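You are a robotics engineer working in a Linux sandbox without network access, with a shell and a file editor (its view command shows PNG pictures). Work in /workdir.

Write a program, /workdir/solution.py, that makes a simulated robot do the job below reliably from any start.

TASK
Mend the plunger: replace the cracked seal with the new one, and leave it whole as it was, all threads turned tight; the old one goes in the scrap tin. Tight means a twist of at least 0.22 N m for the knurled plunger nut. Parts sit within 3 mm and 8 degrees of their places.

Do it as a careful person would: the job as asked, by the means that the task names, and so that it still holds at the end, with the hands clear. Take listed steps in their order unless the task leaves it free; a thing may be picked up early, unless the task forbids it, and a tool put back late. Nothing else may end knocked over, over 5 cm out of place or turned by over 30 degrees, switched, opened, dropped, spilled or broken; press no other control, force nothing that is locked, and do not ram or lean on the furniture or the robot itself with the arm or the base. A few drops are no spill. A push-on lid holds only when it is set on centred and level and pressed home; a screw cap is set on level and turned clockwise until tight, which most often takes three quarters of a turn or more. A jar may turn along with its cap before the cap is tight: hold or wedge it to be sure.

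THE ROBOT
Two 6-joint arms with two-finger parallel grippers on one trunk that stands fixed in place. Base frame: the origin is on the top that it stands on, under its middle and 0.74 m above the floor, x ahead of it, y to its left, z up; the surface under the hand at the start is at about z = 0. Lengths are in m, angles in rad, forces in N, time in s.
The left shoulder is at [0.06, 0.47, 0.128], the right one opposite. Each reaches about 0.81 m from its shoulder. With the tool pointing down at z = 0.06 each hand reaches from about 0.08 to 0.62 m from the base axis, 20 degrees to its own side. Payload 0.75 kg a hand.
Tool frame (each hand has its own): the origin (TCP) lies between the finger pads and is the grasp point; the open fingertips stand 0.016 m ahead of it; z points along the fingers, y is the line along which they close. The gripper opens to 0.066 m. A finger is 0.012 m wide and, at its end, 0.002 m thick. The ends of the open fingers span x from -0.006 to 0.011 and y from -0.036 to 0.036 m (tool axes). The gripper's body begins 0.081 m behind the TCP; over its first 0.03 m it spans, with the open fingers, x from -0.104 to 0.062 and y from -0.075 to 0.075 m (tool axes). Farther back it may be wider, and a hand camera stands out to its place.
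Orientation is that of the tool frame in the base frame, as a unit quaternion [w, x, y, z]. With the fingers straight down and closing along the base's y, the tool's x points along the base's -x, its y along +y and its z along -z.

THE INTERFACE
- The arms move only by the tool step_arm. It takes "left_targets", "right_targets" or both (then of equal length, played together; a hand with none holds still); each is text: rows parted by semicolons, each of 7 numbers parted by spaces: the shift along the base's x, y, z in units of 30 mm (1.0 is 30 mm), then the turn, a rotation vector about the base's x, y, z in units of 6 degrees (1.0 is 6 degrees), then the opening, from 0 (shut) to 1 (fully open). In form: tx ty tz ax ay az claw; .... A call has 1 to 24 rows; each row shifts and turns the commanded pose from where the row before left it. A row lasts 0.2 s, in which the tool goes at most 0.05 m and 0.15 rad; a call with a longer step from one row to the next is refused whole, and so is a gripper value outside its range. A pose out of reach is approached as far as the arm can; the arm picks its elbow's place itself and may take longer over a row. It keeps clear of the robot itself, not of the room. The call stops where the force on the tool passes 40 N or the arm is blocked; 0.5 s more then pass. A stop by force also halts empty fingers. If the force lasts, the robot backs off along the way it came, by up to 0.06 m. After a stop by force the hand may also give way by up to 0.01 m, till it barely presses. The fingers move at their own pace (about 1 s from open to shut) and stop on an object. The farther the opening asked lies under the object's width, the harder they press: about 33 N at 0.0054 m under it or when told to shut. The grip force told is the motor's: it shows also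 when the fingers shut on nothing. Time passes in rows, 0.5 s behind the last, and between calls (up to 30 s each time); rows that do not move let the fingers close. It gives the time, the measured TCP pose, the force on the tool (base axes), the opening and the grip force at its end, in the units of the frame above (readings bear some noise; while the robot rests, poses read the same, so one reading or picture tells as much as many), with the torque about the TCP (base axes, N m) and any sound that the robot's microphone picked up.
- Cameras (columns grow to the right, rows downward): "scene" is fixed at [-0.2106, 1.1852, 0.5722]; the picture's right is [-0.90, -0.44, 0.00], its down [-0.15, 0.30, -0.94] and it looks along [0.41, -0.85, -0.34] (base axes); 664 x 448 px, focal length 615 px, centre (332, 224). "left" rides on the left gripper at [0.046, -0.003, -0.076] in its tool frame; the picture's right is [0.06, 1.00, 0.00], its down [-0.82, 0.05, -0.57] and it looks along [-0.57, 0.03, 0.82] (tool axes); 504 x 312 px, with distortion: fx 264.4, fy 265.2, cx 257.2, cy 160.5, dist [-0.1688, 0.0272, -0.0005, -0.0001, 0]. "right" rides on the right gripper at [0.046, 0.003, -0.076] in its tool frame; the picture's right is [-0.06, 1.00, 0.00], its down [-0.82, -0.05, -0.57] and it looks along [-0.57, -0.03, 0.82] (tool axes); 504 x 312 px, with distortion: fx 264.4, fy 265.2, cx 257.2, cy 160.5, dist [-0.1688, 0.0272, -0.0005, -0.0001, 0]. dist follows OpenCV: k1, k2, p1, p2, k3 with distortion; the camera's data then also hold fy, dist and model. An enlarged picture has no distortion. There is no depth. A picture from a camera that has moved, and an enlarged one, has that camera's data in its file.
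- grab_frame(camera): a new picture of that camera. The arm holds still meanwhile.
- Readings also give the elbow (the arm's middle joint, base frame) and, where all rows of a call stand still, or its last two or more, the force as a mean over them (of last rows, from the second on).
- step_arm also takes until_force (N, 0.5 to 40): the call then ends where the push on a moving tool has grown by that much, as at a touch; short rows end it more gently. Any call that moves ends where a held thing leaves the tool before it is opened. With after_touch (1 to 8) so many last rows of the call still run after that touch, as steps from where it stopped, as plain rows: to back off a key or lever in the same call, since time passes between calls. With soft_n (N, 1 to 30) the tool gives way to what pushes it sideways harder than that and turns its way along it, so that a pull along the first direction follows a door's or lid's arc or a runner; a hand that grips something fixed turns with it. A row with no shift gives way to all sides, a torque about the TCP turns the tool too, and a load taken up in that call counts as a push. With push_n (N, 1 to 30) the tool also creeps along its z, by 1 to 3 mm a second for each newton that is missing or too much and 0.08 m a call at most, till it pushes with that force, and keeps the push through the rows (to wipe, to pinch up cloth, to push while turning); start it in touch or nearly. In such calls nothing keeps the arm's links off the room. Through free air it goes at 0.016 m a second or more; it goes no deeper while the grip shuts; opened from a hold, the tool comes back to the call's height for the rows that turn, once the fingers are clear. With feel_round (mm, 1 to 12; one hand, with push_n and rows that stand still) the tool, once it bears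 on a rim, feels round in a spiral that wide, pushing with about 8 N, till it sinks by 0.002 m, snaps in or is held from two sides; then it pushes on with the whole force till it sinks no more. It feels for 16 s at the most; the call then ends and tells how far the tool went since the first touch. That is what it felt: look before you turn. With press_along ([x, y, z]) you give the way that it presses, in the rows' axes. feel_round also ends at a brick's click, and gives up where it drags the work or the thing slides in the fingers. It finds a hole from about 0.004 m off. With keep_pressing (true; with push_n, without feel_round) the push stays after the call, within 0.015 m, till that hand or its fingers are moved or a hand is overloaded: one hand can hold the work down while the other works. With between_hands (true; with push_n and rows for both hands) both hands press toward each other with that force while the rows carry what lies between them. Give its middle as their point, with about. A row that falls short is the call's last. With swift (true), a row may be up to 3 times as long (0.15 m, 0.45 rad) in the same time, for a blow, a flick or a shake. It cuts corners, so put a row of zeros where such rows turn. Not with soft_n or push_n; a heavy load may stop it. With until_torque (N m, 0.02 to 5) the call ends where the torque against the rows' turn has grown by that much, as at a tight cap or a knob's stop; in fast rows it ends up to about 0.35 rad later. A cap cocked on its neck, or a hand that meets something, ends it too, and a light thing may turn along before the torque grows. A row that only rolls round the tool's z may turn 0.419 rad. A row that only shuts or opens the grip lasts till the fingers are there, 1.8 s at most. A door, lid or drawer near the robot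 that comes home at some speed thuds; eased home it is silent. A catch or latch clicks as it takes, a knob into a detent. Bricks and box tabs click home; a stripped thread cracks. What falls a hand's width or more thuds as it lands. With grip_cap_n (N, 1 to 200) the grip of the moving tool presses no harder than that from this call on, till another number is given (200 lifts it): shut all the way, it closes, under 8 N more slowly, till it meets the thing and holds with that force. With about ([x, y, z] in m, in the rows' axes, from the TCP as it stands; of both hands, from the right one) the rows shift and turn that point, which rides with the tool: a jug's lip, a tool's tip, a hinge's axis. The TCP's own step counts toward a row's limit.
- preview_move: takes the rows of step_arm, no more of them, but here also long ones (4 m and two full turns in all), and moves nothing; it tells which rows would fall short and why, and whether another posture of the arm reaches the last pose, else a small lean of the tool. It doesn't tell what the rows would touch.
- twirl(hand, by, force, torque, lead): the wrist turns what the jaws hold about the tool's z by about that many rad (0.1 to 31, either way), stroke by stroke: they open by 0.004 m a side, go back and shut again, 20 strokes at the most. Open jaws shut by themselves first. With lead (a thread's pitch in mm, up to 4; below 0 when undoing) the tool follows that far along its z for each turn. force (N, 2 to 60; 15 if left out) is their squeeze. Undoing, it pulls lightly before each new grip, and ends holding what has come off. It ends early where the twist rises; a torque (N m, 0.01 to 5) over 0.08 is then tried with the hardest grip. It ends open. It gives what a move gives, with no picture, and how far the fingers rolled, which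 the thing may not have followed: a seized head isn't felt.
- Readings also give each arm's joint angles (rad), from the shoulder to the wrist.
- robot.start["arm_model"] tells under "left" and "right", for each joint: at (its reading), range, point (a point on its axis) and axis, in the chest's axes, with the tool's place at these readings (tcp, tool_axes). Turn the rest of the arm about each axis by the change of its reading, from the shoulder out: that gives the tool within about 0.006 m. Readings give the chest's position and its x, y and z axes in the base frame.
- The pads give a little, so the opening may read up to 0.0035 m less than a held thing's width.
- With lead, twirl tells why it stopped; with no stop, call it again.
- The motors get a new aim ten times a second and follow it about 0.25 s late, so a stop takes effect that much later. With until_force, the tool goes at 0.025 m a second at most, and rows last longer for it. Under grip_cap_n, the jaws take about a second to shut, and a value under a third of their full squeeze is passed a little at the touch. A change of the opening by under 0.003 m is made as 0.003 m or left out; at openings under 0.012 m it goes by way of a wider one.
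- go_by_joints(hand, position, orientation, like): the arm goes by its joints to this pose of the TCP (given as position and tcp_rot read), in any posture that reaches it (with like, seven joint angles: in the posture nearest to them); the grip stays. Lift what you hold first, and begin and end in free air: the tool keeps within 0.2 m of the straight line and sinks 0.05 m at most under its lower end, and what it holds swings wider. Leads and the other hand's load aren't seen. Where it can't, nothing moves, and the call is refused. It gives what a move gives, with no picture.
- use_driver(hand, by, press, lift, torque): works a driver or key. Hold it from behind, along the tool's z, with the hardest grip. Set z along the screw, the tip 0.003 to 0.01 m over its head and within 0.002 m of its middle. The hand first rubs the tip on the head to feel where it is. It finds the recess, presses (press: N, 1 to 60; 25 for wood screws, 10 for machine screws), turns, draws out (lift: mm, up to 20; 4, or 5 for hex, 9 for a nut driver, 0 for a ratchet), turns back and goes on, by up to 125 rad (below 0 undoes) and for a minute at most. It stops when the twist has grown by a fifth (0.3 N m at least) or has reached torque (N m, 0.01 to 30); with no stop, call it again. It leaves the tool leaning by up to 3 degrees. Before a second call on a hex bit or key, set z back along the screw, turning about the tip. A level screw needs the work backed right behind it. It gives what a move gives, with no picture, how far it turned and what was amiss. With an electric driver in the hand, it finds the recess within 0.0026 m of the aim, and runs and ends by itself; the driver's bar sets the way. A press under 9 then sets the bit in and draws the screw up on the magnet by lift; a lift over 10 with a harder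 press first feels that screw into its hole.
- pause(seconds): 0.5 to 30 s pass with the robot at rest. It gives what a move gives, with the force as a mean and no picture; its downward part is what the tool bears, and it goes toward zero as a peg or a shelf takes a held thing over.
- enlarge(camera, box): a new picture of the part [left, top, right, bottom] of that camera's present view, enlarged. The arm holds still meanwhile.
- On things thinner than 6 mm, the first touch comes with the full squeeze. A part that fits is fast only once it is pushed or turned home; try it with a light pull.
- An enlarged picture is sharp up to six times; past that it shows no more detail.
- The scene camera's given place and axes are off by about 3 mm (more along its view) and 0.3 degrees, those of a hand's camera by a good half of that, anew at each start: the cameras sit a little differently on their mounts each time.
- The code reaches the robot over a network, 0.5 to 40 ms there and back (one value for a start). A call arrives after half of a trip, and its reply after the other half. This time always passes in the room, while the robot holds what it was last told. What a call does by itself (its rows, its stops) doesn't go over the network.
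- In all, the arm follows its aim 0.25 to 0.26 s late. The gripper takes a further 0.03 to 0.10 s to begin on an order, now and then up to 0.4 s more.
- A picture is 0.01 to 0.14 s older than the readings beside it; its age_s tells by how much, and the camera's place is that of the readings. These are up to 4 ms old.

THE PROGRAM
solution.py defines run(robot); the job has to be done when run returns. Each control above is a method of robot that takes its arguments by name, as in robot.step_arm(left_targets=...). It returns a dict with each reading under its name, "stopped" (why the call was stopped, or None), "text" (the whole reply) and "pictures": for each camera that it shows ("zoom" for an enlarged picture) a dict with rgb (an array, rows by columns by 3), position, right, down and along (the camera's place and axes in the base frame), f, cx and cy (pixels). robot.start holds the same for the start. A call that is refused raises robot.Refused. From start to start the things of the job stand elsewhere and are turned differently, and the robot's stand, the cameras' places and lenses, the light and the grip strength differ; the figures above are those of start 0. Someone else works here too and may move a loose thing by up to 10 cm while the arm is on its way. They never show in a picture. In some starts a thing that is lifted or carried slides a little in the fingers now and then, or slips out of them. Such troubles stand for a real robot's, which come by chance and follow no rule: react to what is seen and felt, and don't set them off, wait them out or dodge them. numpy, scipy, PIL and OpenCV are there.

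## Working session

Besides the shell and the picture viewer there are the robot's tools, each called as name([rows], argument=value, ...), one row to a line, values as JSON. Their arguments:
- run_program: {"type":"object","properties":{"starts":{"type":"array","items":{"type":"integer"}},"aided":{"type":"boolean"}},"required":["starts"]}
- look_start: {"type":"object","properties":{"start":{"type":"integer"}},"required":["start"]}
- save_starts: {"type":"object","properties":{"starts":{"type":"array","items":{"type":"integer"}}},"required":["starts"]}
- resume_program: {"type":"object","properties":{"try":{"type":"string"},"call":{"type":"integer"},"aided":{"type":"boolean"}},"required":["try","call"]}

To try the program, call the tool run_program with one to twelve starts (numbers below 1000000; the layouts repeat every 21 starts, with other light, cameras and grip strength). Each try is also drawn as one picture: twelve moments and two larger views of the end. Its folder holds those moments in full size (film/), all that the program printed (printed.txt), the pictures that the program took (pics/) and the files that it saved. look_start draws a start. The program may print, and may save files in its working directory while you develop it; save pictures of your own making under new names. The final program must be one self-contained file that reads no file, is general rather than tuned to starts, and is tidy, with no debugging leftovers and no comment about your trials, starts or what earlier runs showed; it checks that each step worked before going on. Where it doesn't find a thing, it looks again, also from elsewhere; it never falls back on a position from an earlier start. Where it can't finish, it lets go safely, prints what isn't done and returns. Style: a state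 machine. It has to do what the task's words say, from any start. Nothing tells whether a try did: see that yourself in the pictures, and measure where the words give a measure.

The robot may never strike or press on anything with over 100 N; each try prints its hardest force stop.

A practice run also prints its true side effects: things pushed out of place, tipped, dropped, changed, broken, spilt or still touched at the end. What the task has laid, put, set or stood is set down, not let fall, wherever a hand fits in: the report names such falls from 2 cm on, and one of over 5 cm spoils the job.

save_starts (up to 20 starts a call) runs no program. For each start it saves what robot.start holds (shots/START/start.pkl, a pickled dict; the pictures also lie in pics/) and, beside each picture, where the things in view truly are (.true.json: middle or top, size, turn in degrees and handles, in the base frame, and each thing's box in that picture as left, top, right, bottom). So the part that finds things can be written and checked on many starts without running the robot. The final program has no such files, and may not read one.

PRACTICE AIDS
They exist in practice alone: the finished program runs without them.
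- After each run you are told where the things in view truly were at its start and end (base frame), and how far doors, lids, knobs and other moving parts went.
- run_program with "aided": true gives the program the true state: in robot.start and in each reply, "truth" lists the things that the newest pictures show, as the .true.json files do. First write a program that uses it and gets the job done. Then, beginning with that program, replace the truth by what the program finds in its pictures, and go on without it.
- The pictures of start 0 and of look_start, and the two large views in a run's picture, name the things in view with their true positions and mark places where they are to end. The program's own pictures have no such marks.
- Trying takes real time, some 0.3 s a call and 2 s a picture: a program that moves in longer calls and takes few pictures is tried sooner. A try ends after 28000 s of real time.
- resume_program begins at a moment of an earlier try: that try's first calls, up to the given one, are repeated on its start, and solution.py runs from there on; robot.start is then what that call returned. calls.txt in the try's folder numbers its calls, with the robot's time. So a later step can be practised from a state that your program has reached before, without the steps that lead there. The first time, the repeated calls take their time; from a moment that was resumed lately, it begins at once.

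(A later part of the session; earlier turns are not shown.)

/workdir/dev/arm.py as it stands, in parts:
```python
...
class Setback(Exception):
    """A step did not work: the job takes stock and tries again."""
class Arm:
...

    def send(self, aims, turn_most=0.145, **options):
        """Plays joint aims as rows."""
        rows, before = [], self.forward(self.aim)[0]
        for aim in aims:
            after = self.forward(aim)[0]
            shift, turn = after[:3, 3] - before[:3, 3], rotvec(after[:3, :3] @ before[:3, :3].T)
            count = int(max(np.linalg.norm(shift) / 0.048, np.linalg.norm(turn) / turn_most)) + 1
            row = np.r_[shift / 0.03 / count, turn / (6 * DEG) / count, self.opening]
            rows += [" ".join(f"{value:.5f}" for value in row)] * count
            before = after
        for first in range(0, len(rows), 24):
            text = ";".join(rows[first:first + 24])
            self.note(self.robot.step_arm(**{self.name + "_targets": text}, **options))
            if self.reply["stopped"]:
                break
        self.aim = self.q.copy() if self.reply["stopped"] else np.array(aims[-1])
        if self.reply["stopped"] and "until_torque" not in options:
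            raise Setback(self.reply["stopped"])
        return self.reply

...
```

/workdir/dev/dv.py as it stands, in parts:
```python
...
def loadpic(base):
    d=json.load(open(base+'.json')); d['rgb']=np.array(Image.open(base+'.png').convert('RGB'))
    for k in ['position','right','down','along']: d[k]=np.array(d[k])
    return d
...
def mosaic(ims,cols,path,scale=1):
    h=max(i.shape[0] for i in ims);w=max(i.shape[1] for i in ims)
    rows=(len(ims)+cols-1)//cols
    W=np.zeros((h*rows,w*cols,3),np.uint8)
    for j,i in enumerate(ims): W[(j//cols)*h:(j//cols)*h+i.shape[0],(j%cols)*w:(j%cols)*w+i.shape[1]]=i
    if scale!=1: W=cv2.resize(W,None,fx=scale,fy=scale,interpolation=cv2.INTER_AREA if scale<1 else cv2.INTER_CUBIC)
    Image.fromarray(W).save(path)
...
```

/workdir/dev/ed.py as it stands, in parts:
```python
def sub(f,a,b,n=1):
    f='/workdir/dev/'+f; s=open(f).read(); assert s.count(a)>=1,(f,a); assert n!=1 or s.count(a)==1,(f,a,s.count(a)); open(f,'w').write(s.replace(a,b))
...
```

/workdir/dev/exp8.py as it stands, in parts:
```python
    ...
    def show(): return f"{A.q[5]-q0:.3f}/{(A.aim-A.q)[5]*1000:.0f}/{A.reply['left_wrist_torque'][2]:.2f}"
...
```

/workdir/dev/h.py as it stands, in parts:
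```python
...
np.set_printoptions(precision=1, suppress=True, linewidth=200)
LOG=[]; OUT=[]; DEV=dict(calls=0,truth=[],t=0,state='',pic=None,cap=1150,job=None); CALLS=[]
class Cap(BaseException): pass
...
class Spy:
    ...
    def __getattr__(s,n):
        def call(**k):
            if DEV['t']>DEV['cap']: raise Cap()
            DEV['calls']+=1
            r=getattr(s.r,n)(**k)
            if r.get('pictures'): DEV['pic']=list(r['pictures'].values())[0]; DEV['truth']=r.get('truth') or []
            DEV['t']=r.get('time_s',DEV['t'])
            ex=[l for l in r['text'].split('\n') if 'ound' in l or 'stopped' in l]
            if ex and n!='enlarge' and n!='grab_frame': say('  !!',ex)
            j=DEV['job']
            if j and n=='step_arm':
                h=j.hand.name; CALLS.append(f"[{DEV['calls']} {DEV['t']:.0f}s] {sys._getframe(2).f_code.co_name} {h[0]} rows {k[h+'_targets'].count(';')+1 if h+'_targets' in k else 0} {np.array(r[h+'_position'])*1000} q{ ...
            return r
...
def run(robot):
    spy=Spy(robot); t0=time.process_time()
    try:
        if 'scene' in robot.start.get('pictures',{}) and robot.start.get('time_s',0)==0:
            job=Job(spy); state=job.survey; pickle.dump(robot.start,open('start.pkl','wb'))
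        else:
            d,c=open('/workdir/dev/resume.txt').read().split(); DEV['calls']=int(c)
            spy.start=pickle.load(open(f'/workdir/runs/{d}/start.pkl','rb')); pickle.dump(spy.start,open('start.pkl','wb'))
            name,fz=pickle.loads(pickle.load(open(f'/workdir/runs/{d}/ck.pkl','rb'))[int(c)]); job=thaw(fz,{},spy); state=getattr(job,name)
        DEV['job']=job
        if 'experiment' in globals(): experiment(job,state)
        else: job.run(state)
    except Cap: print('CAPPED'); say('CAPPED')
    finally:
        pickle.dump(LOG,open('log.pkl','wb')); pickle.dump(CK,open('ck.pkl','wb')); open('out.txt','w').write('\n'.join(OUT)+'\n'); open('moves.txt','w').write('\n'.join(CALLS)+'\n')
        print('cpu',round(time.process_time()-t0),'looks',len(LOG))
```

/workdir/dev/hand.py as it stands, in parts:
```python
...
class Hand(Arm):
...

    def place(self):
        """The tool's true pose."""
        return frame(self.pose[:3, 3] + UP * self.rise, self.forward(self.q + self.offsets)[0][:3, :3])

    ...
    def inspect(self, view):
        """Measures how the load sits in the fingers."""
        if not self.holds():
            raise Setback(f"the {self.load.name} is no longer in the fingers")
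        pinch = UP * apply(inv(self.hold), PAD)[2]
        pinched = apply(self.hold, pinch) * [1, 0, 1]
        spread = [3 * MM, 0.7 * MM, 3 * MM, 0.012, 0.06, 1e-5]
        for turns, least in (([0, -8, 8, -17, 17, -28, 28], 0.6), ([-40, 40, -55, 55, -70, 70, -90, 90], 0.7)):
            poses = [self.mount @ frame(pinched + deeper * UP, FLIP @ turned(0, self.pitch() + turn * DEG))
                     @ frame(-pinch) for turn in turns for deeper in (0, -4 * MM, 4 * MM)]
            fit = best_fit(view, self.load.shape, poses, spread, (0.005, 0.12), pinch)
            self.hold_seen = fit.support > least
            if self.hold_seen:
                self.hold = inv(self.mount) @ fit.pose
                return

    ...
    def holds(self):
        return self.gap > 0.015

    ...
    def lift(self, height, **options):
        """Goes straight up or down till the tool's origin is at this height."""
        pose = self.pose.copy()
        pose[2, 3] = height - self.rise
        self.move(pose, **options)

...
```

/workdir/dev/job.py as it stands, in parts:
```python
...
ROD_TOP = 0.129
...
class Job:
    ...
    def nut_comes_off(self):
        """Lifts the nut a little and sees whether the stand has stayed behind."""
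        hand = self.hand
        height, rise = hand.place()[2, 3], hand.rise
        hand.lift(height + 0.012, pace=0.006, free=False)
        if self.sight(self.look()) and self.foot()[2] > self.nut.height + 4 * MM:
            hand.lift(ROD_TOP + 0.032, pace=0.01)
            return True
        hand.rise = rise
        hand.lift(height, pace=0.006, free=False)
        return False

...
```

run_program(starts=[42,47,51,55,58,62])

```text
start 42: the program ran to its end; ended at 487 s after 410 calls; force stops 0; side effects: none; picture: runs/018_start42/film.png
truly, at the start (base frame, m): plunger stand middle [0.397, 0.113, 0.065], turned -64.0 degrees; seal middle [0.325, 0.449, 0.017], turned 119.0 degrees; brass spacer middle [0.397, 0.113, 0.073], turned -64.0 degrees; seal middle [0.397, 0.113, 0.094], turned -64.0 degrees; brass follower middle [0.397, 0.113, 0.102], turned -64.0 degrees; knurled plunger nut middle [0.397, 0.113, 0.123], turned -64.0 degrees; cracked seal middle [0.397, 0.113, 0.064], turned -64.0 degrees; scrap tin top [0.381, -0.098, 0.004], turned -115.0 degrees; scrap tin middle [0.381, -0.098, 0.018], turned -115.0 degrees; plunger parts board middle [0.333, 0.39, 0.008], turned -90.0 degrees; plunger leaflet middle [0.621, 0.088, 0.133], turned -90.0 degrees
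truly, at the end (base frame, m): plunger stand middle [0.397, 0.113, 0.065], turned -64.0 degrees; seal middle [0.397, 0.113, 0.064], turned 150.0 degrees; brass spacer middle [0.397, 0.113, 0.073], turned -63.0 degrees; seal middle [0.397, 0.113, 0.094], turned -83.0 degrees; brass follower middle [0.397, 0.113, 0.102], turned -80.0 degrees; knurled plunger nut middle [0.397, 0.113, 0.123], turned 136.0 degrees; cracked seal middle [0.382, -0.095, 0.012], turned -109.0 degrees; scrap tin top [0.381, -0.098, 0.004], turned -115.0 degrees; plunger parts board middle [0.333, 0.39, 0.008], turned -90.0 degrees; brown shorts middle [0.311, -0.482, 0.032], its own corners (two of the hem, then the upper outer ends) [[0.268, -0.443, 0.001], [0.288, -0.55, 0.001], [0.316, -0.561, 0.023], [0.225, -0.45, 0.001]], the middle of its top edge [0.324, -0.562, 0.051], 21% lying open; scrap tin middle [0.381, -0.098, 0.018], turned -115.0 degrees
Done: the new seal is in, the nut is tight and the cracked seal lies in the tin.

start 47: the program ran to its end; ended at 475 s after 387 calls; force stops 0; side effects: none; picture: runs/018_start47/film.png
truly, at the start (base frame, m): plunger stand middle [0.363, 0.097, 0.065], turned -91.0 degrees; seal middle [0.361, 0.354, 0.017], turned 66.0 degrees; brass spacer middle [0.363, 0.097, 0.073], turned -91.0 degrees; seal middle [0.363, 0.097, 0.094], turned -91.0 degrees; brass follower middle [0.363, 0.097, 0.102], turned -91.0 degrees; knurled plunger nut middle [0.363, 0.097, 0.123], turned -91.0 degrees; cracked seal middle [0.363, 0.097, 0.064], turned -91.0 degrees; scrap tin top [0.424, -0.073, 0.004], turned -80.0 degrees; scrap tin middle [0.424, -0.073, 0.018], turned -80.0 degrees; plunger parts board middle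 [0.329, 0.398, 0.008], turned -90.0 degrees; plunger leaflet middle [0.619, 0.146, 0.133], turned -91.0 degrees
truly, at the end (base frame, m): plunger stand middle [0.363, 0.096, 0.065], turned -91.0 degrees; seal middle [0.363, 0.096, 0.064], turned 84.0 degrees; brass spacer middle [0.363, 0.097, 0.073], turned -108.0 degrees; seal middle [0.363, 0.097, 0.094], turned -105.0 degrees; brass follower middle [0.363, 0.097, 0.102], turned -92.0 degrees; knurled plunger nut middle [0.363, 0.096, 0.123], turned -39.0 degrees; cracked seal middle [0.424, -0.073, 0.012], turned -126.0 degrees; scrap tin top [0.424, -0.073, 0.004], turned -80.0 degrees; plunger parts board middle [0.329, 0.398, 0.008], turned -90.0 degrees; brown shorts middle [0.311, -0.482, 0.032], its own corners (two of the hem, then the upper outer ends) [[0.268, -0.443, 0.001], [0.288, -0.55, 0.001], [0.316, -0.561, 0.023], [0.225, -0.45, 0.001]], the middle of its top edge [0.325, -0.562, 0.051], 21% lying open; scrap tin middle [0.424, -0.073, 0.018], turned -80.0 degrees
Done: the new seal is in, the nut is tight and the cracked seal lies in the tin.

start 51: the program ran to its end; ended at 493 s after 400 calls; force stops 0; side effects: none; picture: runs/018_start51/film.png
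truly, at the start (base frame, m): plunger stand middle [0.407, 0.142, 0.065], turned -100.0 degrees; seal middle [0.432, 0.482, 0.017], turned 159.0 degrees; brass spacer middle [0.407, 0.142, 0.073], turned -100.0 degrees; seal middle [0.407, 0.142, 0.094], turned -100.0 degrees; brass follower middle [0.407, 0.142, 0.102], turned -100.0 degrees; knurled plunger nut middle [0.407, 0.142, 0.123], turned -100.0 degrees; cracked seal middle [0.407, 0.142, 0.064], turned -100.0 degrees; scrap tin top [0.364, -0.084, 0.004], turned -85.0 degrees; scrap tin middle [0.364, -0.084, 0.018], turned -85.0 degrees; plunger parts board middle [0.329, 0.436, 0.008], turned -92.0 degrees; plunger leaflet middle [0.613, 0.12, 0.133], turned -90.0 degrees
truly, at the end (base frame, m): plunger stand middle [0.407, 0.142, 0.065], turned -100.0 degrees; seal middle [0.407, 0.141, 0.064], turned -175.0 degrees; brass spacer middle [0.407, 0.141, 0.073], turned -117.0 degrees; seal middle [0.407, 0.141, 0.094], turned -110.0 degrees; brass follower middle [0.407, 0.142, 0.102], turned -118.0 degrees; knurled plunger nut middle [0.407, 0.142, 0.123], turned 74.0 degrees; cracked seal middle [0.367, -0.082, 0.012], turned -142.0 degrees; scrap tin top [0.364, -0.084, 0.004], turned -85.0 degrees; plunger parts board middle [0.329, 0.436, 0.008], turned -92.0 degrees; brown shorts middle [0.311, -0.482, 0.032], its own corners (two of the hem, then the upper outer ends) [[0.268, -0.443, 0.001], [0.288, -0.55, 0.001], [0.316, -0.561, 0.023], [0.225, -0.45, 0.001]], the middle of its top edge [0.325, -0.562, 0.051], 21% lying open; scrap tin middle [0.364, -0.084, 0.018], turned -85.0 degrees; filter bowl middle [0.321, 0.485, -0.162], turned -90.0 degrees; filter parts board middle [0.206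, 0.4, -0.194], turned -90.0 degrees
Setback in lift_off: stopped in row 9 (left hand): the held thing left the tool; the commanded pose is now the measured one
Done: the new seal is in, the nut is tight and the cracked seal lies in the tin.

start 55: the program ran to its end; ended at 576 s after 474 calls; force stops 1, the hardest at 40 N; side effects: none; picture: runs/018_start55/film.png
truly, at the start (base frame, m): plunger stand middle [0.38, 0.04, 0.065], turned -76.0 degrees; seal middle [0.31, 0.233, 0.017], turned 32.0 degrees; brass spacer middle [0.38, 0.04, 0.073], turned -76.0 degrees; seal middle [0.38, 0.04, 0.094], turned -76.0 degrees; brass follower middle [0.38, 0.04, 0.102], turned -76.0 degrees; knurled plunger nut middle [0.38, 0.04, 0.123], turned -76.0 degrees; cracked seal middle [0.38, 0.04, 0.064], turned -76.0 degrees; scrap tin top [0.399, -0.151, 0.004], turned -95.0 degrees; scrap tin middle [0.399, -0.151, 0.018], turned -95.0 degrees; plunger parts board middle [0.333, 0.34, 0.008], turned -90.0 degrees; plunger leaflet middle [0.612, 0.082, 0.133], turned -90.0 degrees; brown shorts middle [0.311, -0.532, 0.032], its own corners (two of the hem, then the upper outer ends) [[0.268, -0.493, 0.001], [0.288, -0.6, 0.001], [0.316, -0.611, 0.023], [0.225, -0.5, 0.001]], the middle of its top edge [0.325, -0.612, 0.051], 21% lying open
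truly, at the end (base frame, m): plunger stand middle [0.38, 0.04, 0.065], turned -76.0 degrees; seal middle [0.38, 0.041, 0.064], turned 52.0 degrees; brass spacer middle [0.381, 0.04, 0.073], turned -87.0 degrees; seal middle [0.38, 0.041, 0.094], turned -71.0 degrees; brass follower middle [0.38, 0.04, 0.102], turned -92.0 degrees; knurled plunger nut middle [0.38, 0.04, 0.123], turned -41.0 degrees; cracked seal middle [0.398, -0.153, 0.012], turned -82.0 degrees; scrap tin top [0.399, -0.151, 0.004], turned -95.0 degrees; plunger parts board middle [0.333, 0.34, 0.008], turned -90.0 degrees; brown shorts middle [0.311, -0.532, 0.032], its own corners (two of the hem, then the upper outer ends) [[0.268, -0.493, 0.001], [0.288, -0.6, 0.001], [0.316, -0.611, 0.023], [0.225, -0.5, 0.001]], the middle of its top edge [0.325, -0.612, 0.051], 21% lying open; scrap tin middle [0.399, -0.151, 0.018], turned -95.0 degrees; filter bowl middle [0.321, 0.435, -0.162], turned -90.0 degrees; filter parts board middle [0.206, 0.35, -0.194], turned -90.0 degrees
Setback in put_aside: stopped in row 4 (left hand): the force on the tool passed its limit at 40 N (the readings are from after the stop); the commanded pose is now the measured one
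Done: the new seal is in, the nut is tight and the cracked seal lies in the tin.

start 58: the program ran to its end; ended at 541 s after 427 calls; force stops 0; side effects: none; picture: runs/018_start58/film.png
truly, at the start (base frame, m): plunger stand middle [0.377, 0.131, 0.065], turned -109.0 degrees; seal middle [0.325, 0.399, 0.017], turned 32.0 degrees; brass spacer middle [0.377, 0.131, 0.073], turned -109.0 degrees; seal middle [0.377, 0.131, 0.094], turned -109.0 degrees; brass follower middle [0.377, 0.131, 0.102], turned -109.0 degrees; knurled plunger nut middle [0.377, 0.131, 0.123], turned -109.0 degrees; cracked seal middle [0.377, 0.131, 0.064], turned -109.0 degrees; scrap tin top [0.4, -0.066, 0.004], turned -73.0 degrees; brown shorts middle [0.311, -0.482, 0.032], its own corners (two of the hem, then the upper outer ends) [[0.268, -0.443, 0.001], [0.288, -0.55, 0.001], [0.316, -0.561, 0.023], [0.225, -0.45, 0.001]], the middle of its top edge [0.324, -0.562, 0.051], 21% lying open; plunger parts board middle [0.334, 0.391, 0.008], turned -90.0 degrees; plunger leaflet middle [0.621, 0.125, 0.133], turned -90.0 degrees; scrap tin middle [0.4, -0.066, 0.018], turned -73.0 degrees
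truly, at the end (base frame, m): plunger stand middle [0.377, 0.131, 0.065], turned -109.0 degrees; seal middle [0.377, 0.131, 0.064], turned 8.0 degrees; brass spacer middle [0.377, 0.131, 0.073], turned -140.0 degrees; seal middle [0.377, 0.131, 0.094], turned -141.0 degrees; brass follower middle [0.376, 0.131, 0.102], turned -126.0 degrees; knurled plunger nut middle [0.377, 0.131, 0.123], turned -56.0 degrees; cracked seal middle [0.401, -0.067, 0.012], turned -148.0 degrees; scrap tin top [0.4, -0.066, 0.004], turned -73.0 degrees; plunger parts board middle [0.334, 0.391, 0.008], turned -90.0 degrees; brown shorts middle [0.311, -0.482, 0.032], its own corners (two of the hem, then the upper outer ends) [[0.268, -0.443, 0.001], [0.288, -0.55, 0.001], [0.316, -0.561, 0.023], [0.225, -0.45, 0.001]], the middle of its top edge [0.324, -0.562, 0.051], 21% lying open; scrap tin middle [0.4, -0.066, 0.018], turned -73.0 degrees
Done: the new seal is in, the nut is tight and the cracked seal lies in the tin.

start 62: the program ran to its end; ended at 493 s after 385 calls; force stops 0; side effects: none; picture: runs/018_start62/film.png
truly, at the start (base frame, m): plunger stand middle [0.409, 0.186, 0.065], turned -106.0 degrees; seal middle [0.443, 0.551, 0.017], turned -164.0 degrees; brass spacer middle [0.409, 0.186, 0.073], turned -106.0 degrees; seal middle [0.409, 0.186, 0.094], turned -106.0 degrees; brass follower middle [0.409, 0.186, 0.102], turned -106.0 degrees; knurled plunger nut middle [0.409, 0.186, 0.123], turned -106.0 degrees; cracked seal middle [0.409, 0.186, 0.064], turned -106.0 degrees; scrap tin top [0.332, 0.006, 0.004], turned -101.0 degrees; brown shorts middle [0.311, -0.382, 0.032], its own corners (two of the hem, then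 the upper outer ends) [[0.268, -0.343, 0.001], [0.288, -0.45, 0.001], [0.316, -0.461, 0.023], [0.225, -0.35, 0.001]], the middle of its top edge [0.324, -0.462, 0.051], 21% lying open; plunger parts board middle [0.333, 0.517, 0.008], turned -90.0 degrees; plunger leaflet middle [0.613, 0.22, 0.133], turned -90.0 degrees; scrap tin middle [0.332, 0.006, 0.018], turned -101.0 degrees
truly, at the end (base frame, m): plunger stand middle [0.409, 0.186, 0.065], turned -106.0 degrees; seal middle [0.41, 0.186, 0.064], turned -117.0 degrees; brass spacer middle [0.41, 0.186, 0.073], turned -139.0 degrees; seal middle [0.41, 0.186, 0.094], turned -107.0 degrees; brass follower middle [0.41, 0.186, 0.102], turned -121.0 degrees; knurled plunger nut middle [0.409, 0.186, 0.123], turned 63.0 degrees; cracked seal middle [0.332, 0.008, 0.012], turned -155.0 degrees; scrap tin top [0.332, 0.005, 0.004], turned -101.0 degrees; brown shorts middle [0.311, -0.382, 0.032], its own corners (two of the hem, then the upper outer ends) [[0.268, -0.343, 0.001], [0.288, -0.45, 0.001], [0.316, -0.461, 0.023], [0.225, -0.35, 0.001]], the middle of its top edge [0.324, -0.462, 0.051], 21% lying open; plunger parts board middle [0.333, 0.517, 0.008], turned -90.0 degrees; scrap tin middle [0.332, 0.005, 0.018], turned -101.0 degrees; plunger leaflet middle [0.613, 0.22, 0.133], turned -90.0 degrees
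truly, parts that move: jar sealer switch turns from 0 (shut) to 50 (open) degrees: -0 at the start, -0 to -0 on the way, -0 at the end
Done: the new seal is in, the nut is tight and the cracked seal lies in the tin.
```

```bash
cd /workdir; mkdir -p keep; cp solution.py keep/sol_018.py; ls runs/018_start55 runs/018_start55/pics | head -20; grep -n "pause" runs/018_start55/calls.txt; head -5 runs/018_start55/calls.txt
```

```text
runs/018_start55:
calls.txt
film
film.png
pics
printed.txt
solution.py

runs/018_start55/pics:
000_left.json
000_left.png
000_right.json
000_right.png
000_scene.json
000_scene.png
003_left.json
003_left.png
006_left.json
006_left.png
009_left.json
81:81 128.2 s pause
1 1.6 s go_by_joints
2 2.8 s go_by_joints
3 2.9 s grab_frame
4 7.2 s step_arm
5 7.2 s grab_frame
```

View /workdir/runs/018_start55/film.png

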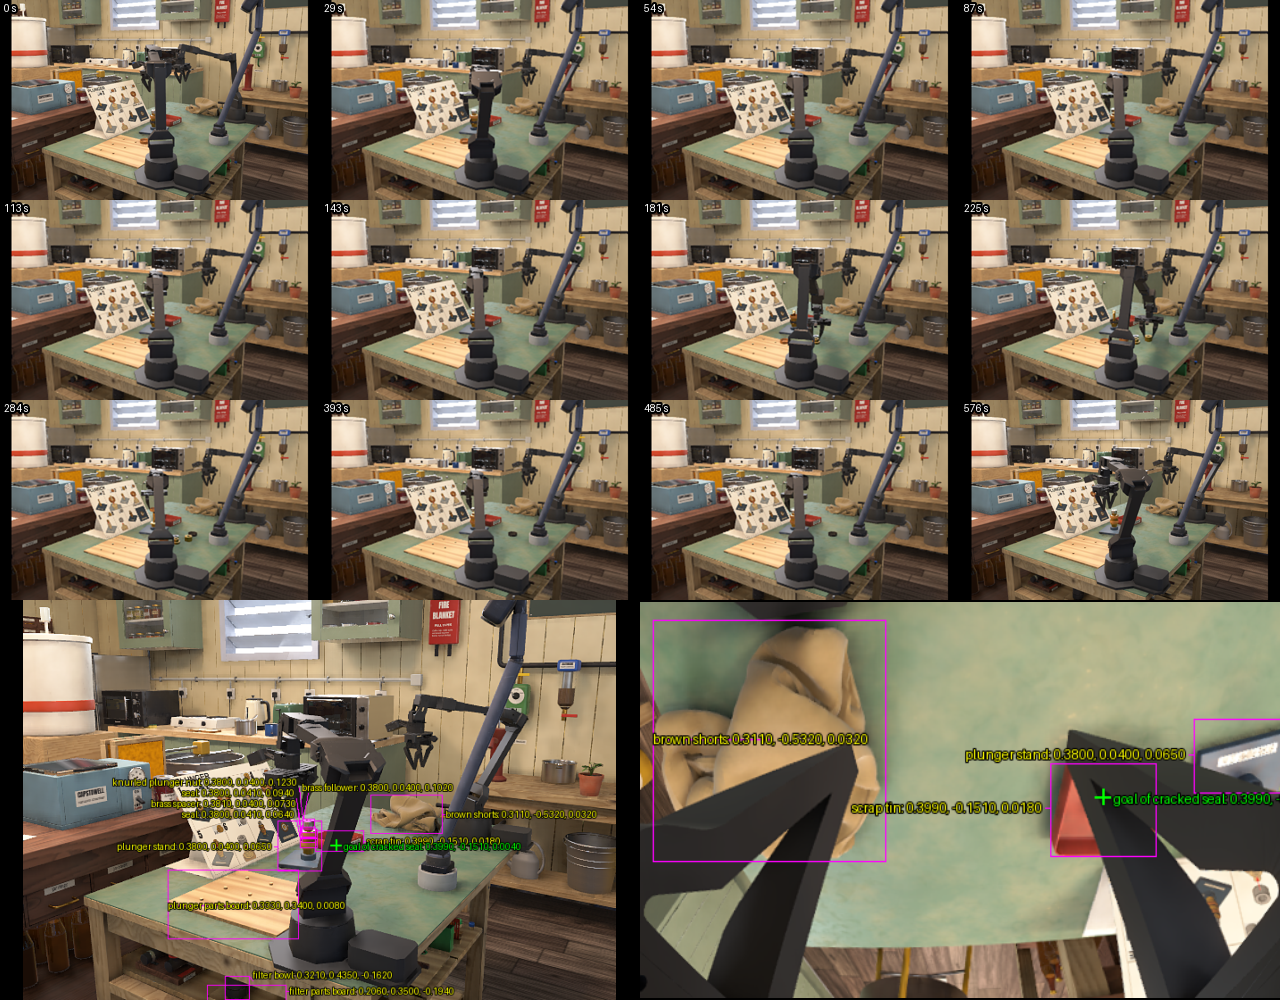

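```bash
cd /workdir; sed -n 66,92p runs/018_start55/calls.txt | tr '\n' ';'; ls runs/018_start55/pics | grep png | tr '\n' ' ' | cut -c1-900; cat runs/018_start55/pics/07[0-9]_*.json | cut -c1-400 | head -30
```

```text
66 108.6 s enlarge;67 109.5 s step_arm;68 110.6 s step_arm;69 112.7 s step_arm;70 113.6 s step_arm;71 115.8 s step_arm;72 115.8 s enlarge;73 116.6 s step_arm;74 117.7 s step_arm;75 121.1 s step_arm;76 122.2 s step_arm;77 122.2 s enlarge;78 123.2 s step_arm;79 125.1 s step_arm;80 126.7 s step_arm;81 128.2 s pause;82 129.8 s step_arm;83 130.7 s step_arm;84 131.4 s step_arm;85 133.7 s step_arm;86 135.1 s go_by_joints;87 138.8 s step_arm;88 138.8 s enlarge;89 139.6 s step_arm;90 139.6 s enlarge;91 140.6 s step_arm;92 143.0 s step_arm;000_left.png 000_right.png 000_scene.png 003_left.png 006_left.png 009_left.png 012_left.png 013_zoom.png 016_zoom.png 019_zoom.png 022_zoom.png 033_zoom.png 043_zoom.png 052_zoom.png 060_zoom.png 075_zoom.png 083_zoom.png 090_zoom.png 096_zoom.png 109_zoom.png 111_zoom.png 115_zoom.png 128_zoom.png 132_zoom.png 139_zoom.png 142_zoom.png 149_zoom.png 156_zoom.png 159_zoom.png 167_zoom.png 174_zoom.png 177_zoom.png 188_zoom.png 195_zoom.png 198_zoom.png 206_zoom.png 212_zoom.png 215_zoom.png 219_zoom.png 221_zoom.png 227_zoom.png 234_zoom.png 240_zoom.png 249_zoom.png 257_zoom.png 259_zoom.png 266_zoom.png 268_zoom.png 274_zoom.png 280_zoom.png 284_zoom.png 289_zoom.png 291_zoom.png 300_zoom.png 309_zoom.png 315_zoom.png 318_zoom.png 326_zoom.png 328_zoom.png 337_zoom.png 343_zoom.png 347_zoom.png 352_zoom.png 354_zoom.png 362_zoom.png 364_zoom.png 374_zoom.png 378_zoom.png 390_zoom.png 4
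{"position": [0.4272, 0.0145, 0.2108], "right": [-0.499, -0.8638, -0.0701], "down": [-0.723, 0.3703, 0.5833], "along": [-0.4779, 0.3417, -0.8092], "f": 371.9, "cx": 256.0, "cy": 262.7, "age_s": 0.027}
```

```bash
cd /workdir; grep -n -E "enlarge|grab" runs/018_start55/calls.txt | head -22 | tr '\n' ';'; python3 - <<'E'
import sys; sys.path.insert(0,'dev')
from dv import *
ims=[]
for n in ['083','090','096','109','111','115','128','132']:
    d=loadpic(f'runs/018_start55/pics/{n}_zoom'); im=cv2.resize(d['rgb'],(480,298)); cv2.putText(im,n+str(np.round(d['position']*1000)),(4,16),0,0.5,(255,0,255),1); ims.append(im)
mosaic(ims,3,'/tmp/show.png')
E
```

```text
3:3 2.9 s grab_frame;5:5 7.2 s grab_frame;7:7 13.6 s grab_frame;9:9 22.1 s grab_frame;10:10 29.0 s enlarge;12:12 32.9 s enlarge;14:14 37.7 s enlarge;17:17 40.9 s enlarge;26:26 52.9 s enlarge;34:34 64.0 s enlarge;41:41 74.8 s enlarge;47:47 84.4 s enlarge;60:60 99.1 s enlarge;66:66 108.6 s enlarge;72:72 115.8 s enlarge;77:77 122.2 s enlarge;88:88 138.8 s enlarge;90:90 139.6 s enlarge;93:93 143.0 s enlarge;105:105 154.7 s enlarge;109:109 160.4 s enlarge;115:115 166.0 s enlarge;
```

View /tmp/show.png

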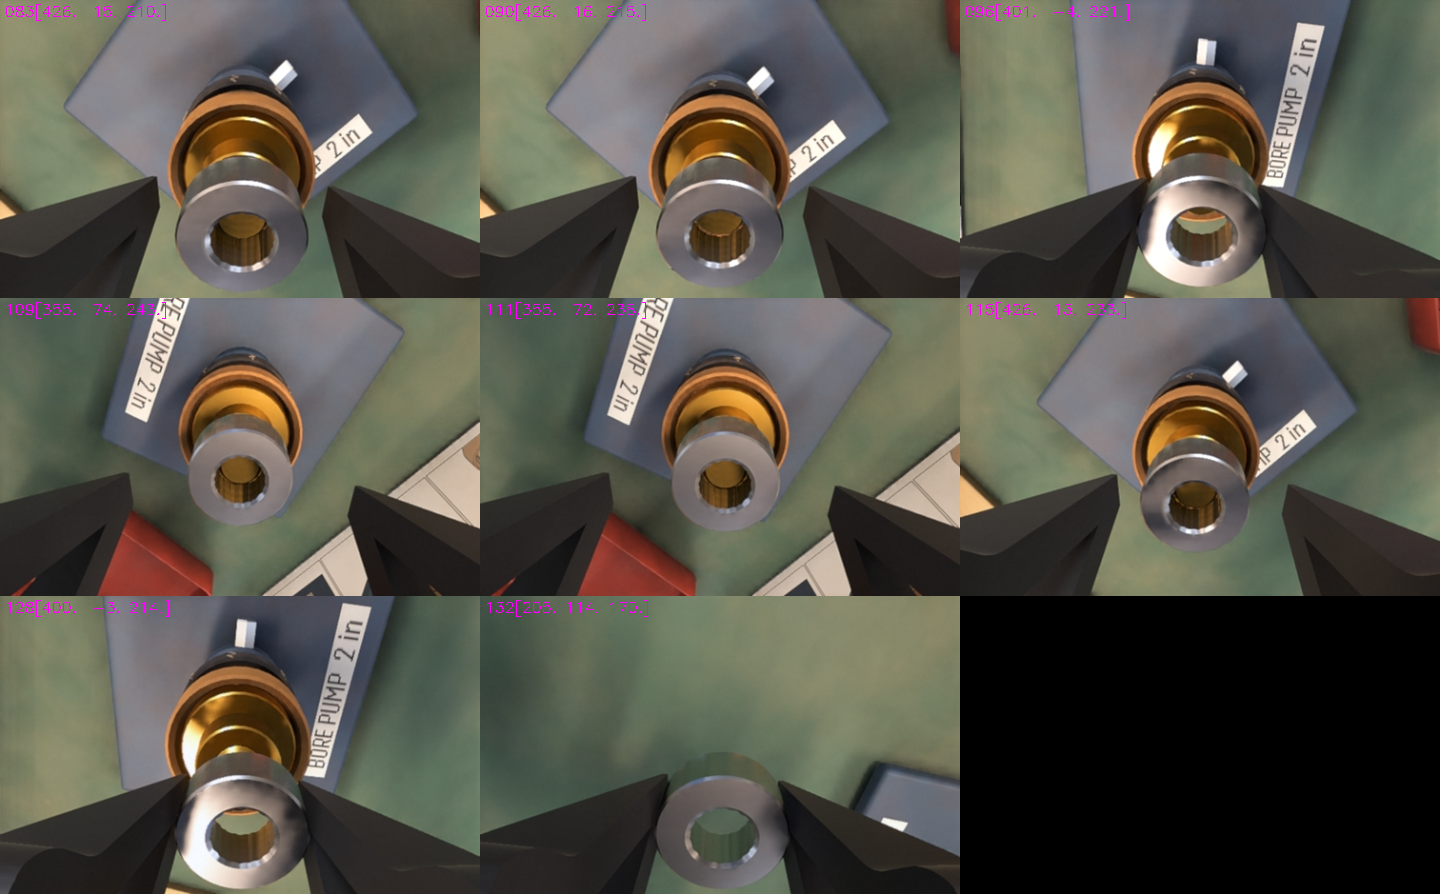

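```bash
cd /workdir; cat > /tmp/e3.py <<'E'
import sys; sys.path.insert(0,'/workdir/dev')
from ed import *
sub('hand.py','''        if not self.holds():
            raise Setback(f"the {self.load.name} is no longer in the fingers")
''','')
sub('hand.py','''    def place(self):''','''    def send(self, aims, turn_most=0.145, **options):
        reply = super().send(aims, turn_most, **options)
        if self.load and not self.holds():
            raise Setback(f"the {self.load.name} is no longer in the fingers")
        return reply

    def place(self):''')
sub('job.py','hand.lift(ROD_TOP + 0.032, pace=0.01)','hand.lift(ROD_TOP + 0.04, pace=0.01)')
sub('h.py','cap=1150','cap=1400')
sub('h.py',"sys._getframe(2).f_code.co_name} {h[0]}","sys._getframe(3).f_code.co_name} {h[0]}")
E
python3 /tmp/e3.py; ./build.sh exp9.py
```

```text
1859 ../solution.py
```

run_program(starts=[1,4,6,8,10,13,17,19], aided=true)

```text
start 1: the program ran to its end; ended at 566 s after 395 calls; force stops 0; side effects: none; picture: runs/019_start1/film.png
truly, at the start (base frame, m): plunger stand middle [0.377, 0.162, 0.065], turned -87.0 degrees; seal middle [0.329, 0.357, 0.017], turned 91.0 degrees; brass spacer middle [0.377, 0.162, 0.073], turned -87.0 degrees; seal middle [0.377, 0.162, 0.094], turned -87.0 degrees; brass follower middle [0.377, 0.162, 0.102], turned -87.0 degrees; knurled plunger nut middle [0.377, 0.162, 0.123], turned -87.0 degrees; cracked seal middle [0.377, 0.162, 0.064], turned -87.0 degrees; scrap tin top [0.353, -0.087, 0.004], turned -92.0 degrees; scrap tin middle [0.353, -0.087, 0.018], turned -92.0 degrees; plunger parts board middle [0.329, 0.4, 0.008], turned -93.0 degrees; plunger leaflet middle [0.613, 0.12, 0.133], turned -90.0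 degrees
truly, at the end (base frame, m): plunger stand middle [0.377, 0.162, 0.065], turned -87.0 degrees; seal middle [0.377, 0.161, 0.064], turned 115.0 degrees; brass spacer middle [0.377, 0.161, 0.073], turned -120.0 degrees; seal middle [0.376, 0.161, 0.094], turned -61.0 degrees; brass follower middle [0.376, 0.161, 0.102], turned -61.0 degrees; knurled plunger nut middle [0.377, 0.162, 0.123], turned -37.0 degrees; cracked seal middle [0.356, -0.088, 0.012], turned -129.0 degrees; scrap tin top [0.353, -0.087, 0.004], turned -92.0 degrees; plunger parts board middle [0.329, 0.4, 0.008], turned -93.0 degrees; brown shorts middle [0.311, -0.482, 0.032], its own corners (two of the hem, then the upper outer ends) [[0.268, -0.443, 0.001], [0.288, -0.55, 0.001], [0.316, -0.561, 0.023], [0.225, -0.45, 0.001]], the middle of its top edge [0.325, -0.562, 0.051], 21% lying open; scrap tin middle [0.353, -0.087, 0.018], turned -92.0 degrees
plan {'invert': {np.str_('follower')}, 'drop': {'upper seal'}}
Setback in choose: the follower is no longer in the fingers
Setback in choose: the upper seal is no longer in the fingers
Done: the new seal is in, the nut is tight and the cracked seal lies in the tin.
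cpu 74 looks 78

start 4: the program ran to its end; ended at 871 s after 604 calls; force stops 0; side effects: none; picture: runs/019_start4/film.png
truly, at the start (base frame, m): plunger stand middle [0.397, 0.109, 0.065], turned -98.0 degrees; seal middle [0.394, 0.371, 0.017], turned 90.0 degrees; brass spacer middle [0.397, 0.109, 0.073], turned -98.0 degrees; seal middle [0.397, 0.109, 0.094], turned -98.0 degrees; brass follower middle [0.397, 0.109, 0.102], turned -98.0 degrees; knurled plunger nut middle [0.397, 0.109, 0.123], turned -98.0 degrees; cracked seal middle [0.397, 0.109, 0.064], turned -98.0 degrees; scrap tin top [0.341, -0.084, 0.004], turned -71.0 degrees; scrap tin middle [0.341, -0.084, 0.018], turned -71.0 degrees; plunger parts board middle [0.325, 0.382, 0.008], turned -93.0 degrees; plunger leaflet middle [0.61, 0.114, 0.133], turned -91.0 degrees
truly, at the end (base frame, m): plunger stand middle [0.397, 0.11, 0.065], turned -98.0 degrees; seal middle [0.396, 0.11, 0.064], turned 106.0 degrees; seal middle [0.396, 0.109, 0.094], turned -113.0 degrees; brass follower middle [0.397, 0.109, 0.102], turned -171.0 degrees; knurled plunger nut middle [0.397, 0.11, 0.123], turned 53.0 degrees; cracked seal middle [0.339, -0.081, 0.012], turned -108.0 degrees; scrap tin top [0.341, -0.084, 0.004], turned -71.0 degrees; plunger parts board middle [0.325, 0.382, 0.008], turned -93.0 degrees; brown shorts middle [0.311, -0.482, 0.032], its own corners (two of the hem, then the upper outer ends) [[0.268, -0.443, 0.001], [0.288, -0.55, 0.001], [0.316, -0.561, 0.023], [0.225, -0.45, 0.001]], the middle of its top edge [0.324, -0.562, 0.051], 21% lying open; scrap tin middle [0.341, -0.084, 0.018], turned -71.0 degrees; filter parts board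 middle [0.206, 0.4, -0.194], turned -90.0 degrees
truly, parts that move: jar sealer switch turns from 0 (shut) to 50 (open) degrees: -0 at the start, -0 to -0 on the way, -0 at the end
plan {'invert': {np.str_('follower')}, 'drop': {'cracked seal'}}
Setback in choose: the follower is no longer in the fingers
Setback in choose: the cracked seal is no longer in the fingers
Done: the new seal is in, the nut is tight and the cracked seal lies in the tin.
cpu 166 looks 125

start 6: the program ran to its end; ended at 984 s after 576 calls; force stops 0; side effects: none; picture: runs/019_start6/film.png
truly, at the start (base frame, m): plunger stand middle [0.428, 0.156, 0.065], turned -92.0 degrees; seal middle [0.386, 0.415, 0.017], turned -111.0 degrees; brass spacer middle [0.428, 0.156, 0.073], turned -92.0 degrees; seal middle [0.428, 0.156, 0.094], turned -92.0 degrees; brass follower middle [0.428, 0.156, 0.102], turned -92.0 degrees; knurled plunger nut middle [0.428, 0.156, 0.123], turned -92.0 degrees; cracked seal middle [0.428, 0.156, 0.064], turned -92.0 degrees; scrap tin top [0.361, -0.076, 0.004], turned -115.0 degrees; brown shorts middle [0.311, -0.482, 0.032], its own corners (two of the hem, then the upper outer ends) [[0.268, -0.443, 0.001], [0.288, -0.55, 0.001], [0.316, -0.561, 0.023], [0.225, -0.45, 0.001]], the middle of its top edge [0.324, -0.562, 0.051], 21% lying open; plunger parts board middle [0.329, 0.399, 0.008], turned -93.0 degrees; plunger leaflet middle [0.613, 0.12, 0.133], turned -90.0 degrees; scrap tin middle [0.361, -0.076, 0.018], turned -115.0 degrees
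truly, at the end (base frame, m): plunger stand middle [0.425, 0.156, 0.065], turned -93.0 degrees; seal middle [0.425, 0.157, 0.064], turned -84.0 degrees; brass spacer middle [0.425, 0.157, 0.073], turned -109.0 degrees; seal middle [0.425, 0.157, 0.094], turned -24.0 degrees; brass follower middle [0.426, 0.156, 0.102], turned 176.0 degrees; knurled plunger nut middle [0.425, 0.156, 0.123], turned 151.0 degrees; cracked seal middle [0.361, -0.076, 0.012], turned -132.0 degrees; scrap tin top [0.361, -0.076, 0.004], turned -115.0 degrees; plunger parts board middle [0.329, 0.399, 0.008], turned -93.0 degrees; brown shorts middle [0.311, -0.482, 0.032], its own corners (two of the hem, then the upper outer ends) [[0.268, -0.443, 0.001], [0.288, -0.55, 0.001], [0.316, -0.561, 0.023], [0.225, -0.45, 0.001]], the middle of its top edge [0.324, -0.562, 0.051], 21% lying open; scrap tin middle [0.361, -0.076, 0.018], turned -115.0 degrees
plan {'invert': {np.str_('follower')}, 'drop': {'upper seal'}}
Setback in fetch: stopped in row 2 (left hand): the held thing left the tool; the commanded pose is now the measured one
Setback in choose: the follower is no longer in the fingers
Setback in choose: the upper seal is no longer in the fingers
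Done: the new seal is in, the nut is tight and the cracked seal lies in the tin.
cpu 295 looks 156

start 8: the program ran to its end; ended at 607 s after 468 calls; force stops 0; side effects: none; picture: runs/019_start8/film.png
truly, at the start (base frame, m): plunger stand middle [0.387, 0.137, 0.065], turned -89.0 degrees; seal middle [0.328, 0.451, 0.017], turned -153.0 degrees; brass spacer middle [0.387, 0.137, 0.073], turned -89.0 degrees; seal middle [0.387, 0.137, 0.094], turned -89.0 degrees; brass follower middle [0.387, 0.137, 0.102], turned -89.0 degrees; knurled plunger nut middle [0.387, 0.137, 0.123], turned -89.0 degrees; cracked seal middle [0.387, 0.137, 0.064], turned -89.0 degrees; scrap tin top [0.359, -0.071, 0.004], turned -111.0 degrees; scrap tin middle [0.359, -0.071, 0.018], turned -111.0 degrees; plunger parts board middle [0.331, 0.394, 0.008], turned -90.0 degrees; plunger leaflet middle [0.613, 0.124, 0.133], turned -91.0 degrees
truly, at the end (base frame, m): plunger stand middle [0.387, 0.137, 0.065], turned -89.0 degrees; seal middle [0.387, 0.137, 0.064], turned -3.0 degrees; brass spacer middle [0.388, 0.137, 0.073], turned -108.0 degrees; seal middle [0.387, 0.137, 0.094], turned -121.0 degrees; brass follower middle [0.387, 0.138, 0.102], turned -106.0 degrees; knurled plunger nut middle [0.387, 0.137, 0.123], turned 87.0 degrees; cracked seal middle [0.371, -0.078, 0.012], turned -127.0 degrees; scrap tin top [0.37, -0.079, 0.004], turned -115.0 degrees; plunger parts board middle [0.331, 0.394, 0.008], turned -90.0 degrees; brown shorts middle [0.311, -0.482, 0.032], its own corners (two of the hem, then the upper outer ends) [[0.268, -0.443, 0.001], [0.288, -0.55, 0.001], [0.316, -0.561, 0.023], [0.225, -0.45, 0.001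]], the middle of its top edge [0.324, -0.562, 0.051], 21% lying open; scrap tin middle [0.37, -0.079, 0.018], turned -115.0 degrees
plan {'invert': {np.str_('new seal')}, 'drop': {'spacer'}}
Setback in choose: the spacer is no longer in the fingers
Setback in choose: the new seal is no longer in the fingers
Done: the new seal is in, the nut is tight and the cracked seal lies in the tin.
cpu 76 looks 86

start 10: the program ran to its end; ended at 697 s after 509 calls; force stops 0; side effects: none; picture: runs/019_start10/film.png
truly, at the start (base frame, m): plunger stand middle [0.394, 0.141, 0.065], turned -86.0 degrees; seal middle [0.322, 0.287, 0.017], turned -2.0 degrees; brass spacer middle [0.394, 0.141, 0.073], turned -86.0 degrees; seal middle [0.394, 0.141, 0.094], turned -86.0 degrees; brass follower middle [0.394, 0.141, 0.102], turned -86.0 degrees; knurled plunger nut middle [0.394, 0.141, 0.123], turned -86.0 degrees; cracked seal middle [0.394, 0.141, 0.064], turned -86.0 degrees; scrap tin top [0.399, -0.036, 0.004], turned -101.0 degrees; scrap tin middle [0.399, -0.036, 0.018], turned -101.0 degrees; plunger parts board middle [0.333, 0.39, 0.008], turned -90.0 degrees; plunger leaflet middle [0.591, 0.029, 0.133], turned -90.0 degrees
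truly, at the end (base frame, m): plunger stand middle [0.394, 0.141, 0.065], turned -86.0 degrees; seal middle [0.395, 0.141, 0.064], turned -42.0 degrees; brass spacer middle [0.395, 0.141, 0.073], turned -117.0 degrees; seal middle [0.394, 0.141, 0.094], turned -24.0 degrees; brass follower middle [0.394, 0.141, 0.102], turned -103.0 degrees; knurled plunger nut middle [0.394, 0.141, 0.123], turned -39.0 degrees; cracked seal middle [0.411, -0.026, 0.012], turned 171.0 degrees; scrap tin top [0.399, -0.036, 0.004], turned -101.0 degrees; plunger parts board middle [0.333, 0.39, 0.008], turned -90.0 degrees; brown shorts middle [0.311, -0.482, 0.032], its own corners (two of the hem, then the upper outer ends) [[0.268, -0.443, 0.001], [0.288, -0.55, 0.001], [0.316, -0.561, 0.023], [0.225, -0.45, 0.001]], the middle of its top edge [0.325, -0.562, 0.051], 21% lying open; scrap tin middle [0.399, -0.036, 0.018], turned -101.0 degrees
plan {'invert': {np.str_('upper seal')}, 'drop': {'cracked seal'}}
Setback in choose: the upper seal is no longer in the fingers
Setback in lift_off: stopped in row 5 (left hand): the held thing left the tool; the commanded pose is now the measured one
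Setback in choose: the cracked seal is no longer in the fingers
Done: the new seal is in, the nut is tight and the cracked seal lies in the tin.
cpu 93 looks 93

start 13: the program ran to its end; ended at 654 s after 473 calls; force stops 0; side effects: none; picture: runs/019_start13/film.png
truly, at the start (base frame, m): plunger stand middle [0.38, 0.04, 0.065], turned -76.0 degrees; seal middle [0.31, 0.233, 0.017], turned 32.0 degrees; brass spacer middle [0.38, 0.04, 0.073], turned -76.0 degrees; seal middle [0.38, 0.04, 0.094], turned -76.0 degrees; brass follower middle [0.38, 0.04, 0.102], turned -76.0 degrees; knurled plunger nut middle [0.38, 0.04, 0.123], turned -76.0 degrees; cracked seal middle [0.38, 0.04, 0.064], turned -76.0 degrees; scrap tin top [0.398, -0.151, 0.004], turned -95.0 degrees; scrap tin middle [0.398, -0.151, 0.018], turned -95.0 degrees; plunger parts board middle [0.333, 0.34, 0.008], turned -90.0 degrees; plunger leaflet middle [0.612, 0.082, 0.133], turned -90.0 degrees
truly, at the end (base frame, m): plunger stand middle [0.38, 0.04, 0.065], turned -76.0 degrees; seal middle [0.38, 0.04, 0.064], turned -68.0 degrees; brass spacer middle [0.38, 0.04, 0.073], turned -68.0 degrees; seal middle [0.38, 0.04, 0.094], turned -79.0 degrees; brass follower middle [0.38, 0.04, 0.102], turned -77.0 degrees; knurled plunger nut middle [0.38, 0.04, 0.123], turned -32.0 degrees; cracked seal middle [0.399, -0.149, 0.012], turned -97.0 degrees; scrap tin top [0.398, -0.151, 0.004], turned -95.0 degrees; plunger parts board middle [0.333, 0.34, 0.008], turned -90.0 degrees; brown shorts middle [0.311, -0.532, 0.032], its own corners (two of the hem, then the upper outer ends) [[0.268, -0.493, 0.001], [0.288, -0.6, 0.001], [0.316, -0.611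, 0.023], [0.225, -0.5, 0.001]], the middle of its top edge [0.324, -0.612, 0.051], 21% lying open; scrap tin middle [0.398, -0.151, 0.018], turned -95.0 degrees; filter bowl middle [0.321, 0.435, -0.162], turned -90.0 degrees; filter parts board middle [0.206, 0.35, -0.194], turned -90.0 degrees
plan {'invert': {np.str_('new seal')}, 'drop': {'spacer'}}
Setback in choose: the spacer is no longer in the fingers
Setback in choose: the new seal is no longer in the fingers
Done: the new seal is in, the nut is tight and the cracked seal lies in the tin.
cpu 108 looks 92

start 17: the program ran to its end; ended at 649 s after 367 calls; force stops 3, the hardest at 44 N; side effects: none; picture: runs/019_start17/film.png
truly, at the start (base frame, m): plunger stand middle [0.402, 0.124, 0.065], turned -75.0 degrees; seal middle [0.329, 0.393, 0.017], turned 80.0 degrees; brass spacer middle [0.402, 0.124, 0.073], turned -75.0 degrees; seal middle [0.402, 0.124, 0.094], turned -75.0 degrees; brass follower middle [0.402, 0.124, 0.102], turned -75.0 degrees; knurled plunger nut middle [0.402, 0.124, 0.123], turned -75.0 degrees; cracked seal middle [0.402, 0.124, 0.064], turned -75.0 degrees; scrap tin top [0.399, -0.09, 0.004], turned -58.0 degrees; scrap tin middle [0.399, -0.09, 0.018], turned -58.0 degrees; plunger parts board middle [0.334, 0.436, 0.008], turned -90.0 degrees; plunger leaflet middle [0.617, 0.087, 0.133], turned -91.0 degrees
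truly, at the end (base frame, m): plunger stand middle [0.402, 0.124, 0.065], turned -75.0 degrees; seal middle [0.331, 0.502, 0.017], turned 56.0 degrees; brass spacer middle [0.402, 0.124, 0.073], turned -75.0 degrees; seal middle [0.401, 0.124, 0.094], turned -75.0 degrees; brass follower middle [0.256, 0.165, 0.022], turned 3.0 degrees; knurled plunger nut middle [0.228, 0.162, 0.008], turned -49.0 degrees; cracked seal middle [0.402, 0.124, 0.064], turned -75.0 degrees; plunger parts board middle [0.339, 0.438, 0.008], turned -90.0 degrees; brown shorts middle [0.311, -0.482, 0.032], its own corners (two of the hem, then the upper outer ends) [[0.268, -0.443, 0.001], [0.288, -0.55, 0.001], [0.316, -0.561, 0.023], [0.225, -0.45, 0.001]], the middle of its top edge [0.325, -0.562, 0.051], 21% lying open; scrap tin middle [0.399, -0.09, 0.018], turned -58.0 degrees; filter bowl middle [0.321, 0.485, -0.162], turned -90.0 degrees; filter parts board middle [0.206, 0.4, -0.194], turned -90.0 degrees
plan {'invert': {np.str_('follower')}, 'drop': {'new seal'}}
Setback in choose: the follower is no longer in the fingers
Setback in fetch: the fingers missed the follower
Setback in fetch: the fingers missed the follower
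Setback in fetch: the fingers missed the follower
Setback in fetch: the fingers missed the follower
Setback in fetch: the fingers missed the follower
Setback in fetch: the fingers missed the follower
Setback in fetch: the fingers missed the follower
Setback in fetch: the fingers missed the follower
Setback in fetch: stopped in row 1 (left hand): the force on the tool passed its limit at 44 N (the readings are from after the stop); the commanded pose is now the measured one
Setback in fetch: stopped in row 1 (left hand): the force on the tool passed its limit at 42 N (the readings are from after the stop); the commanded pose is now the measured one
Setback in fetch: the fingers missed the follower
Setback in fetch: the fingers missed the follower
Setback in fetch: the fingers missed the follower
Setback in fetch: stopped in row 1 (left hand): the force on the tool passed its limit at 41 N (the readings are from after the stop); the commanded pose is now the measured one
Not done: fit the new seal, fit the follower, fit the nut, tighten the nut, put the cracked seal in the tin
cpu 164 looks 71

start 19: the program ran to its end; ended at 654 s after 487 calls; force stops 0; side effects: none; picture: runs/019_start19/film.png
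truly, at the start (base frame, m): plunger stand middle [0.388, 0.066, 0.065], turned -73.0 degrees; seal middle [0.324, 0.281, 0.017], turned 95.0 degrees; brass spacer middle [0.388, 0.066, 0.073], turned -73.0 degrees; seal middle [0.388, 0.066, 0.094], turned -73.0 degrees; brass follower middle [0.388, 0.066, 0.102], turned -73.0 degrees; knurled plunger nut middle [0.388, 0.066, 0.123], turned -73.0 degrees; cracked seal middle [0.388, 0.066, 0.064], turned -73.0 degrees; scrap tin top [0.341, -0.141, 0.004], turned -70.0 degrees; scrap tin middle [0.341, -0.141, 0.018], turned -70.0 degrees; plunger parts board middle [0.333, 0.34, 0.008], turned -90.0 degrees; plunger leaflet middle [0.618, 0.073, 0.133], turned -88.0 degrees
truly, at the end (base frame, m): plunger stand middle [0.388, 0.066, 0.065], turned -73.0 degrees; seal middle [0.388, 0.066, 0.064], turned 164.0 degrees; brass spacer middle [0.387, 0.066, 0.073], turned -89.0 degrees; seal middle [0.388, 0.065, 0.094], turned -90.0 degrees; brass follower middle [0.388, 0.066, 0.102], turned -144.0 degrees; knurled plunger nut middle [0.388, 0.066, 0.123], turned -33.0 degrees; cracked seal middle [0.345, -0.138, 0.012], turned -130.0 degrees; scrap tin top [0.341, -0.141, 0.004], turned -70.0 degrees; plunger parts board middle [0.333, 0.34, 0.008], turned -90.0 degrees; brown shorts middle [0.311, -0.532, 0.032], its own corners (two of the hem, then the upper outer ends) [[0.268, -0.493, 0.001], [0.288, -0.6, 0.001], [0.316, -0.611, 0.023], [0.225, -0.5, 0.001]], the middle of its top edge [0.324, -0.612, 0.051], 21% lying open; scrap tin middle [0.341, -0.141, 0.018], turned -70.0 degrees
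plan {'invert': {np.str_('follower')}, 'drop': {'new seal'}}
Setback in choose: the follower is no longer in the fingers
Setback in choose: the new seal is no longer in the fingers
Done: the new seal is in, the nut is tight and the cracked seal lies in the tin.
cpu 89 looks 88
```

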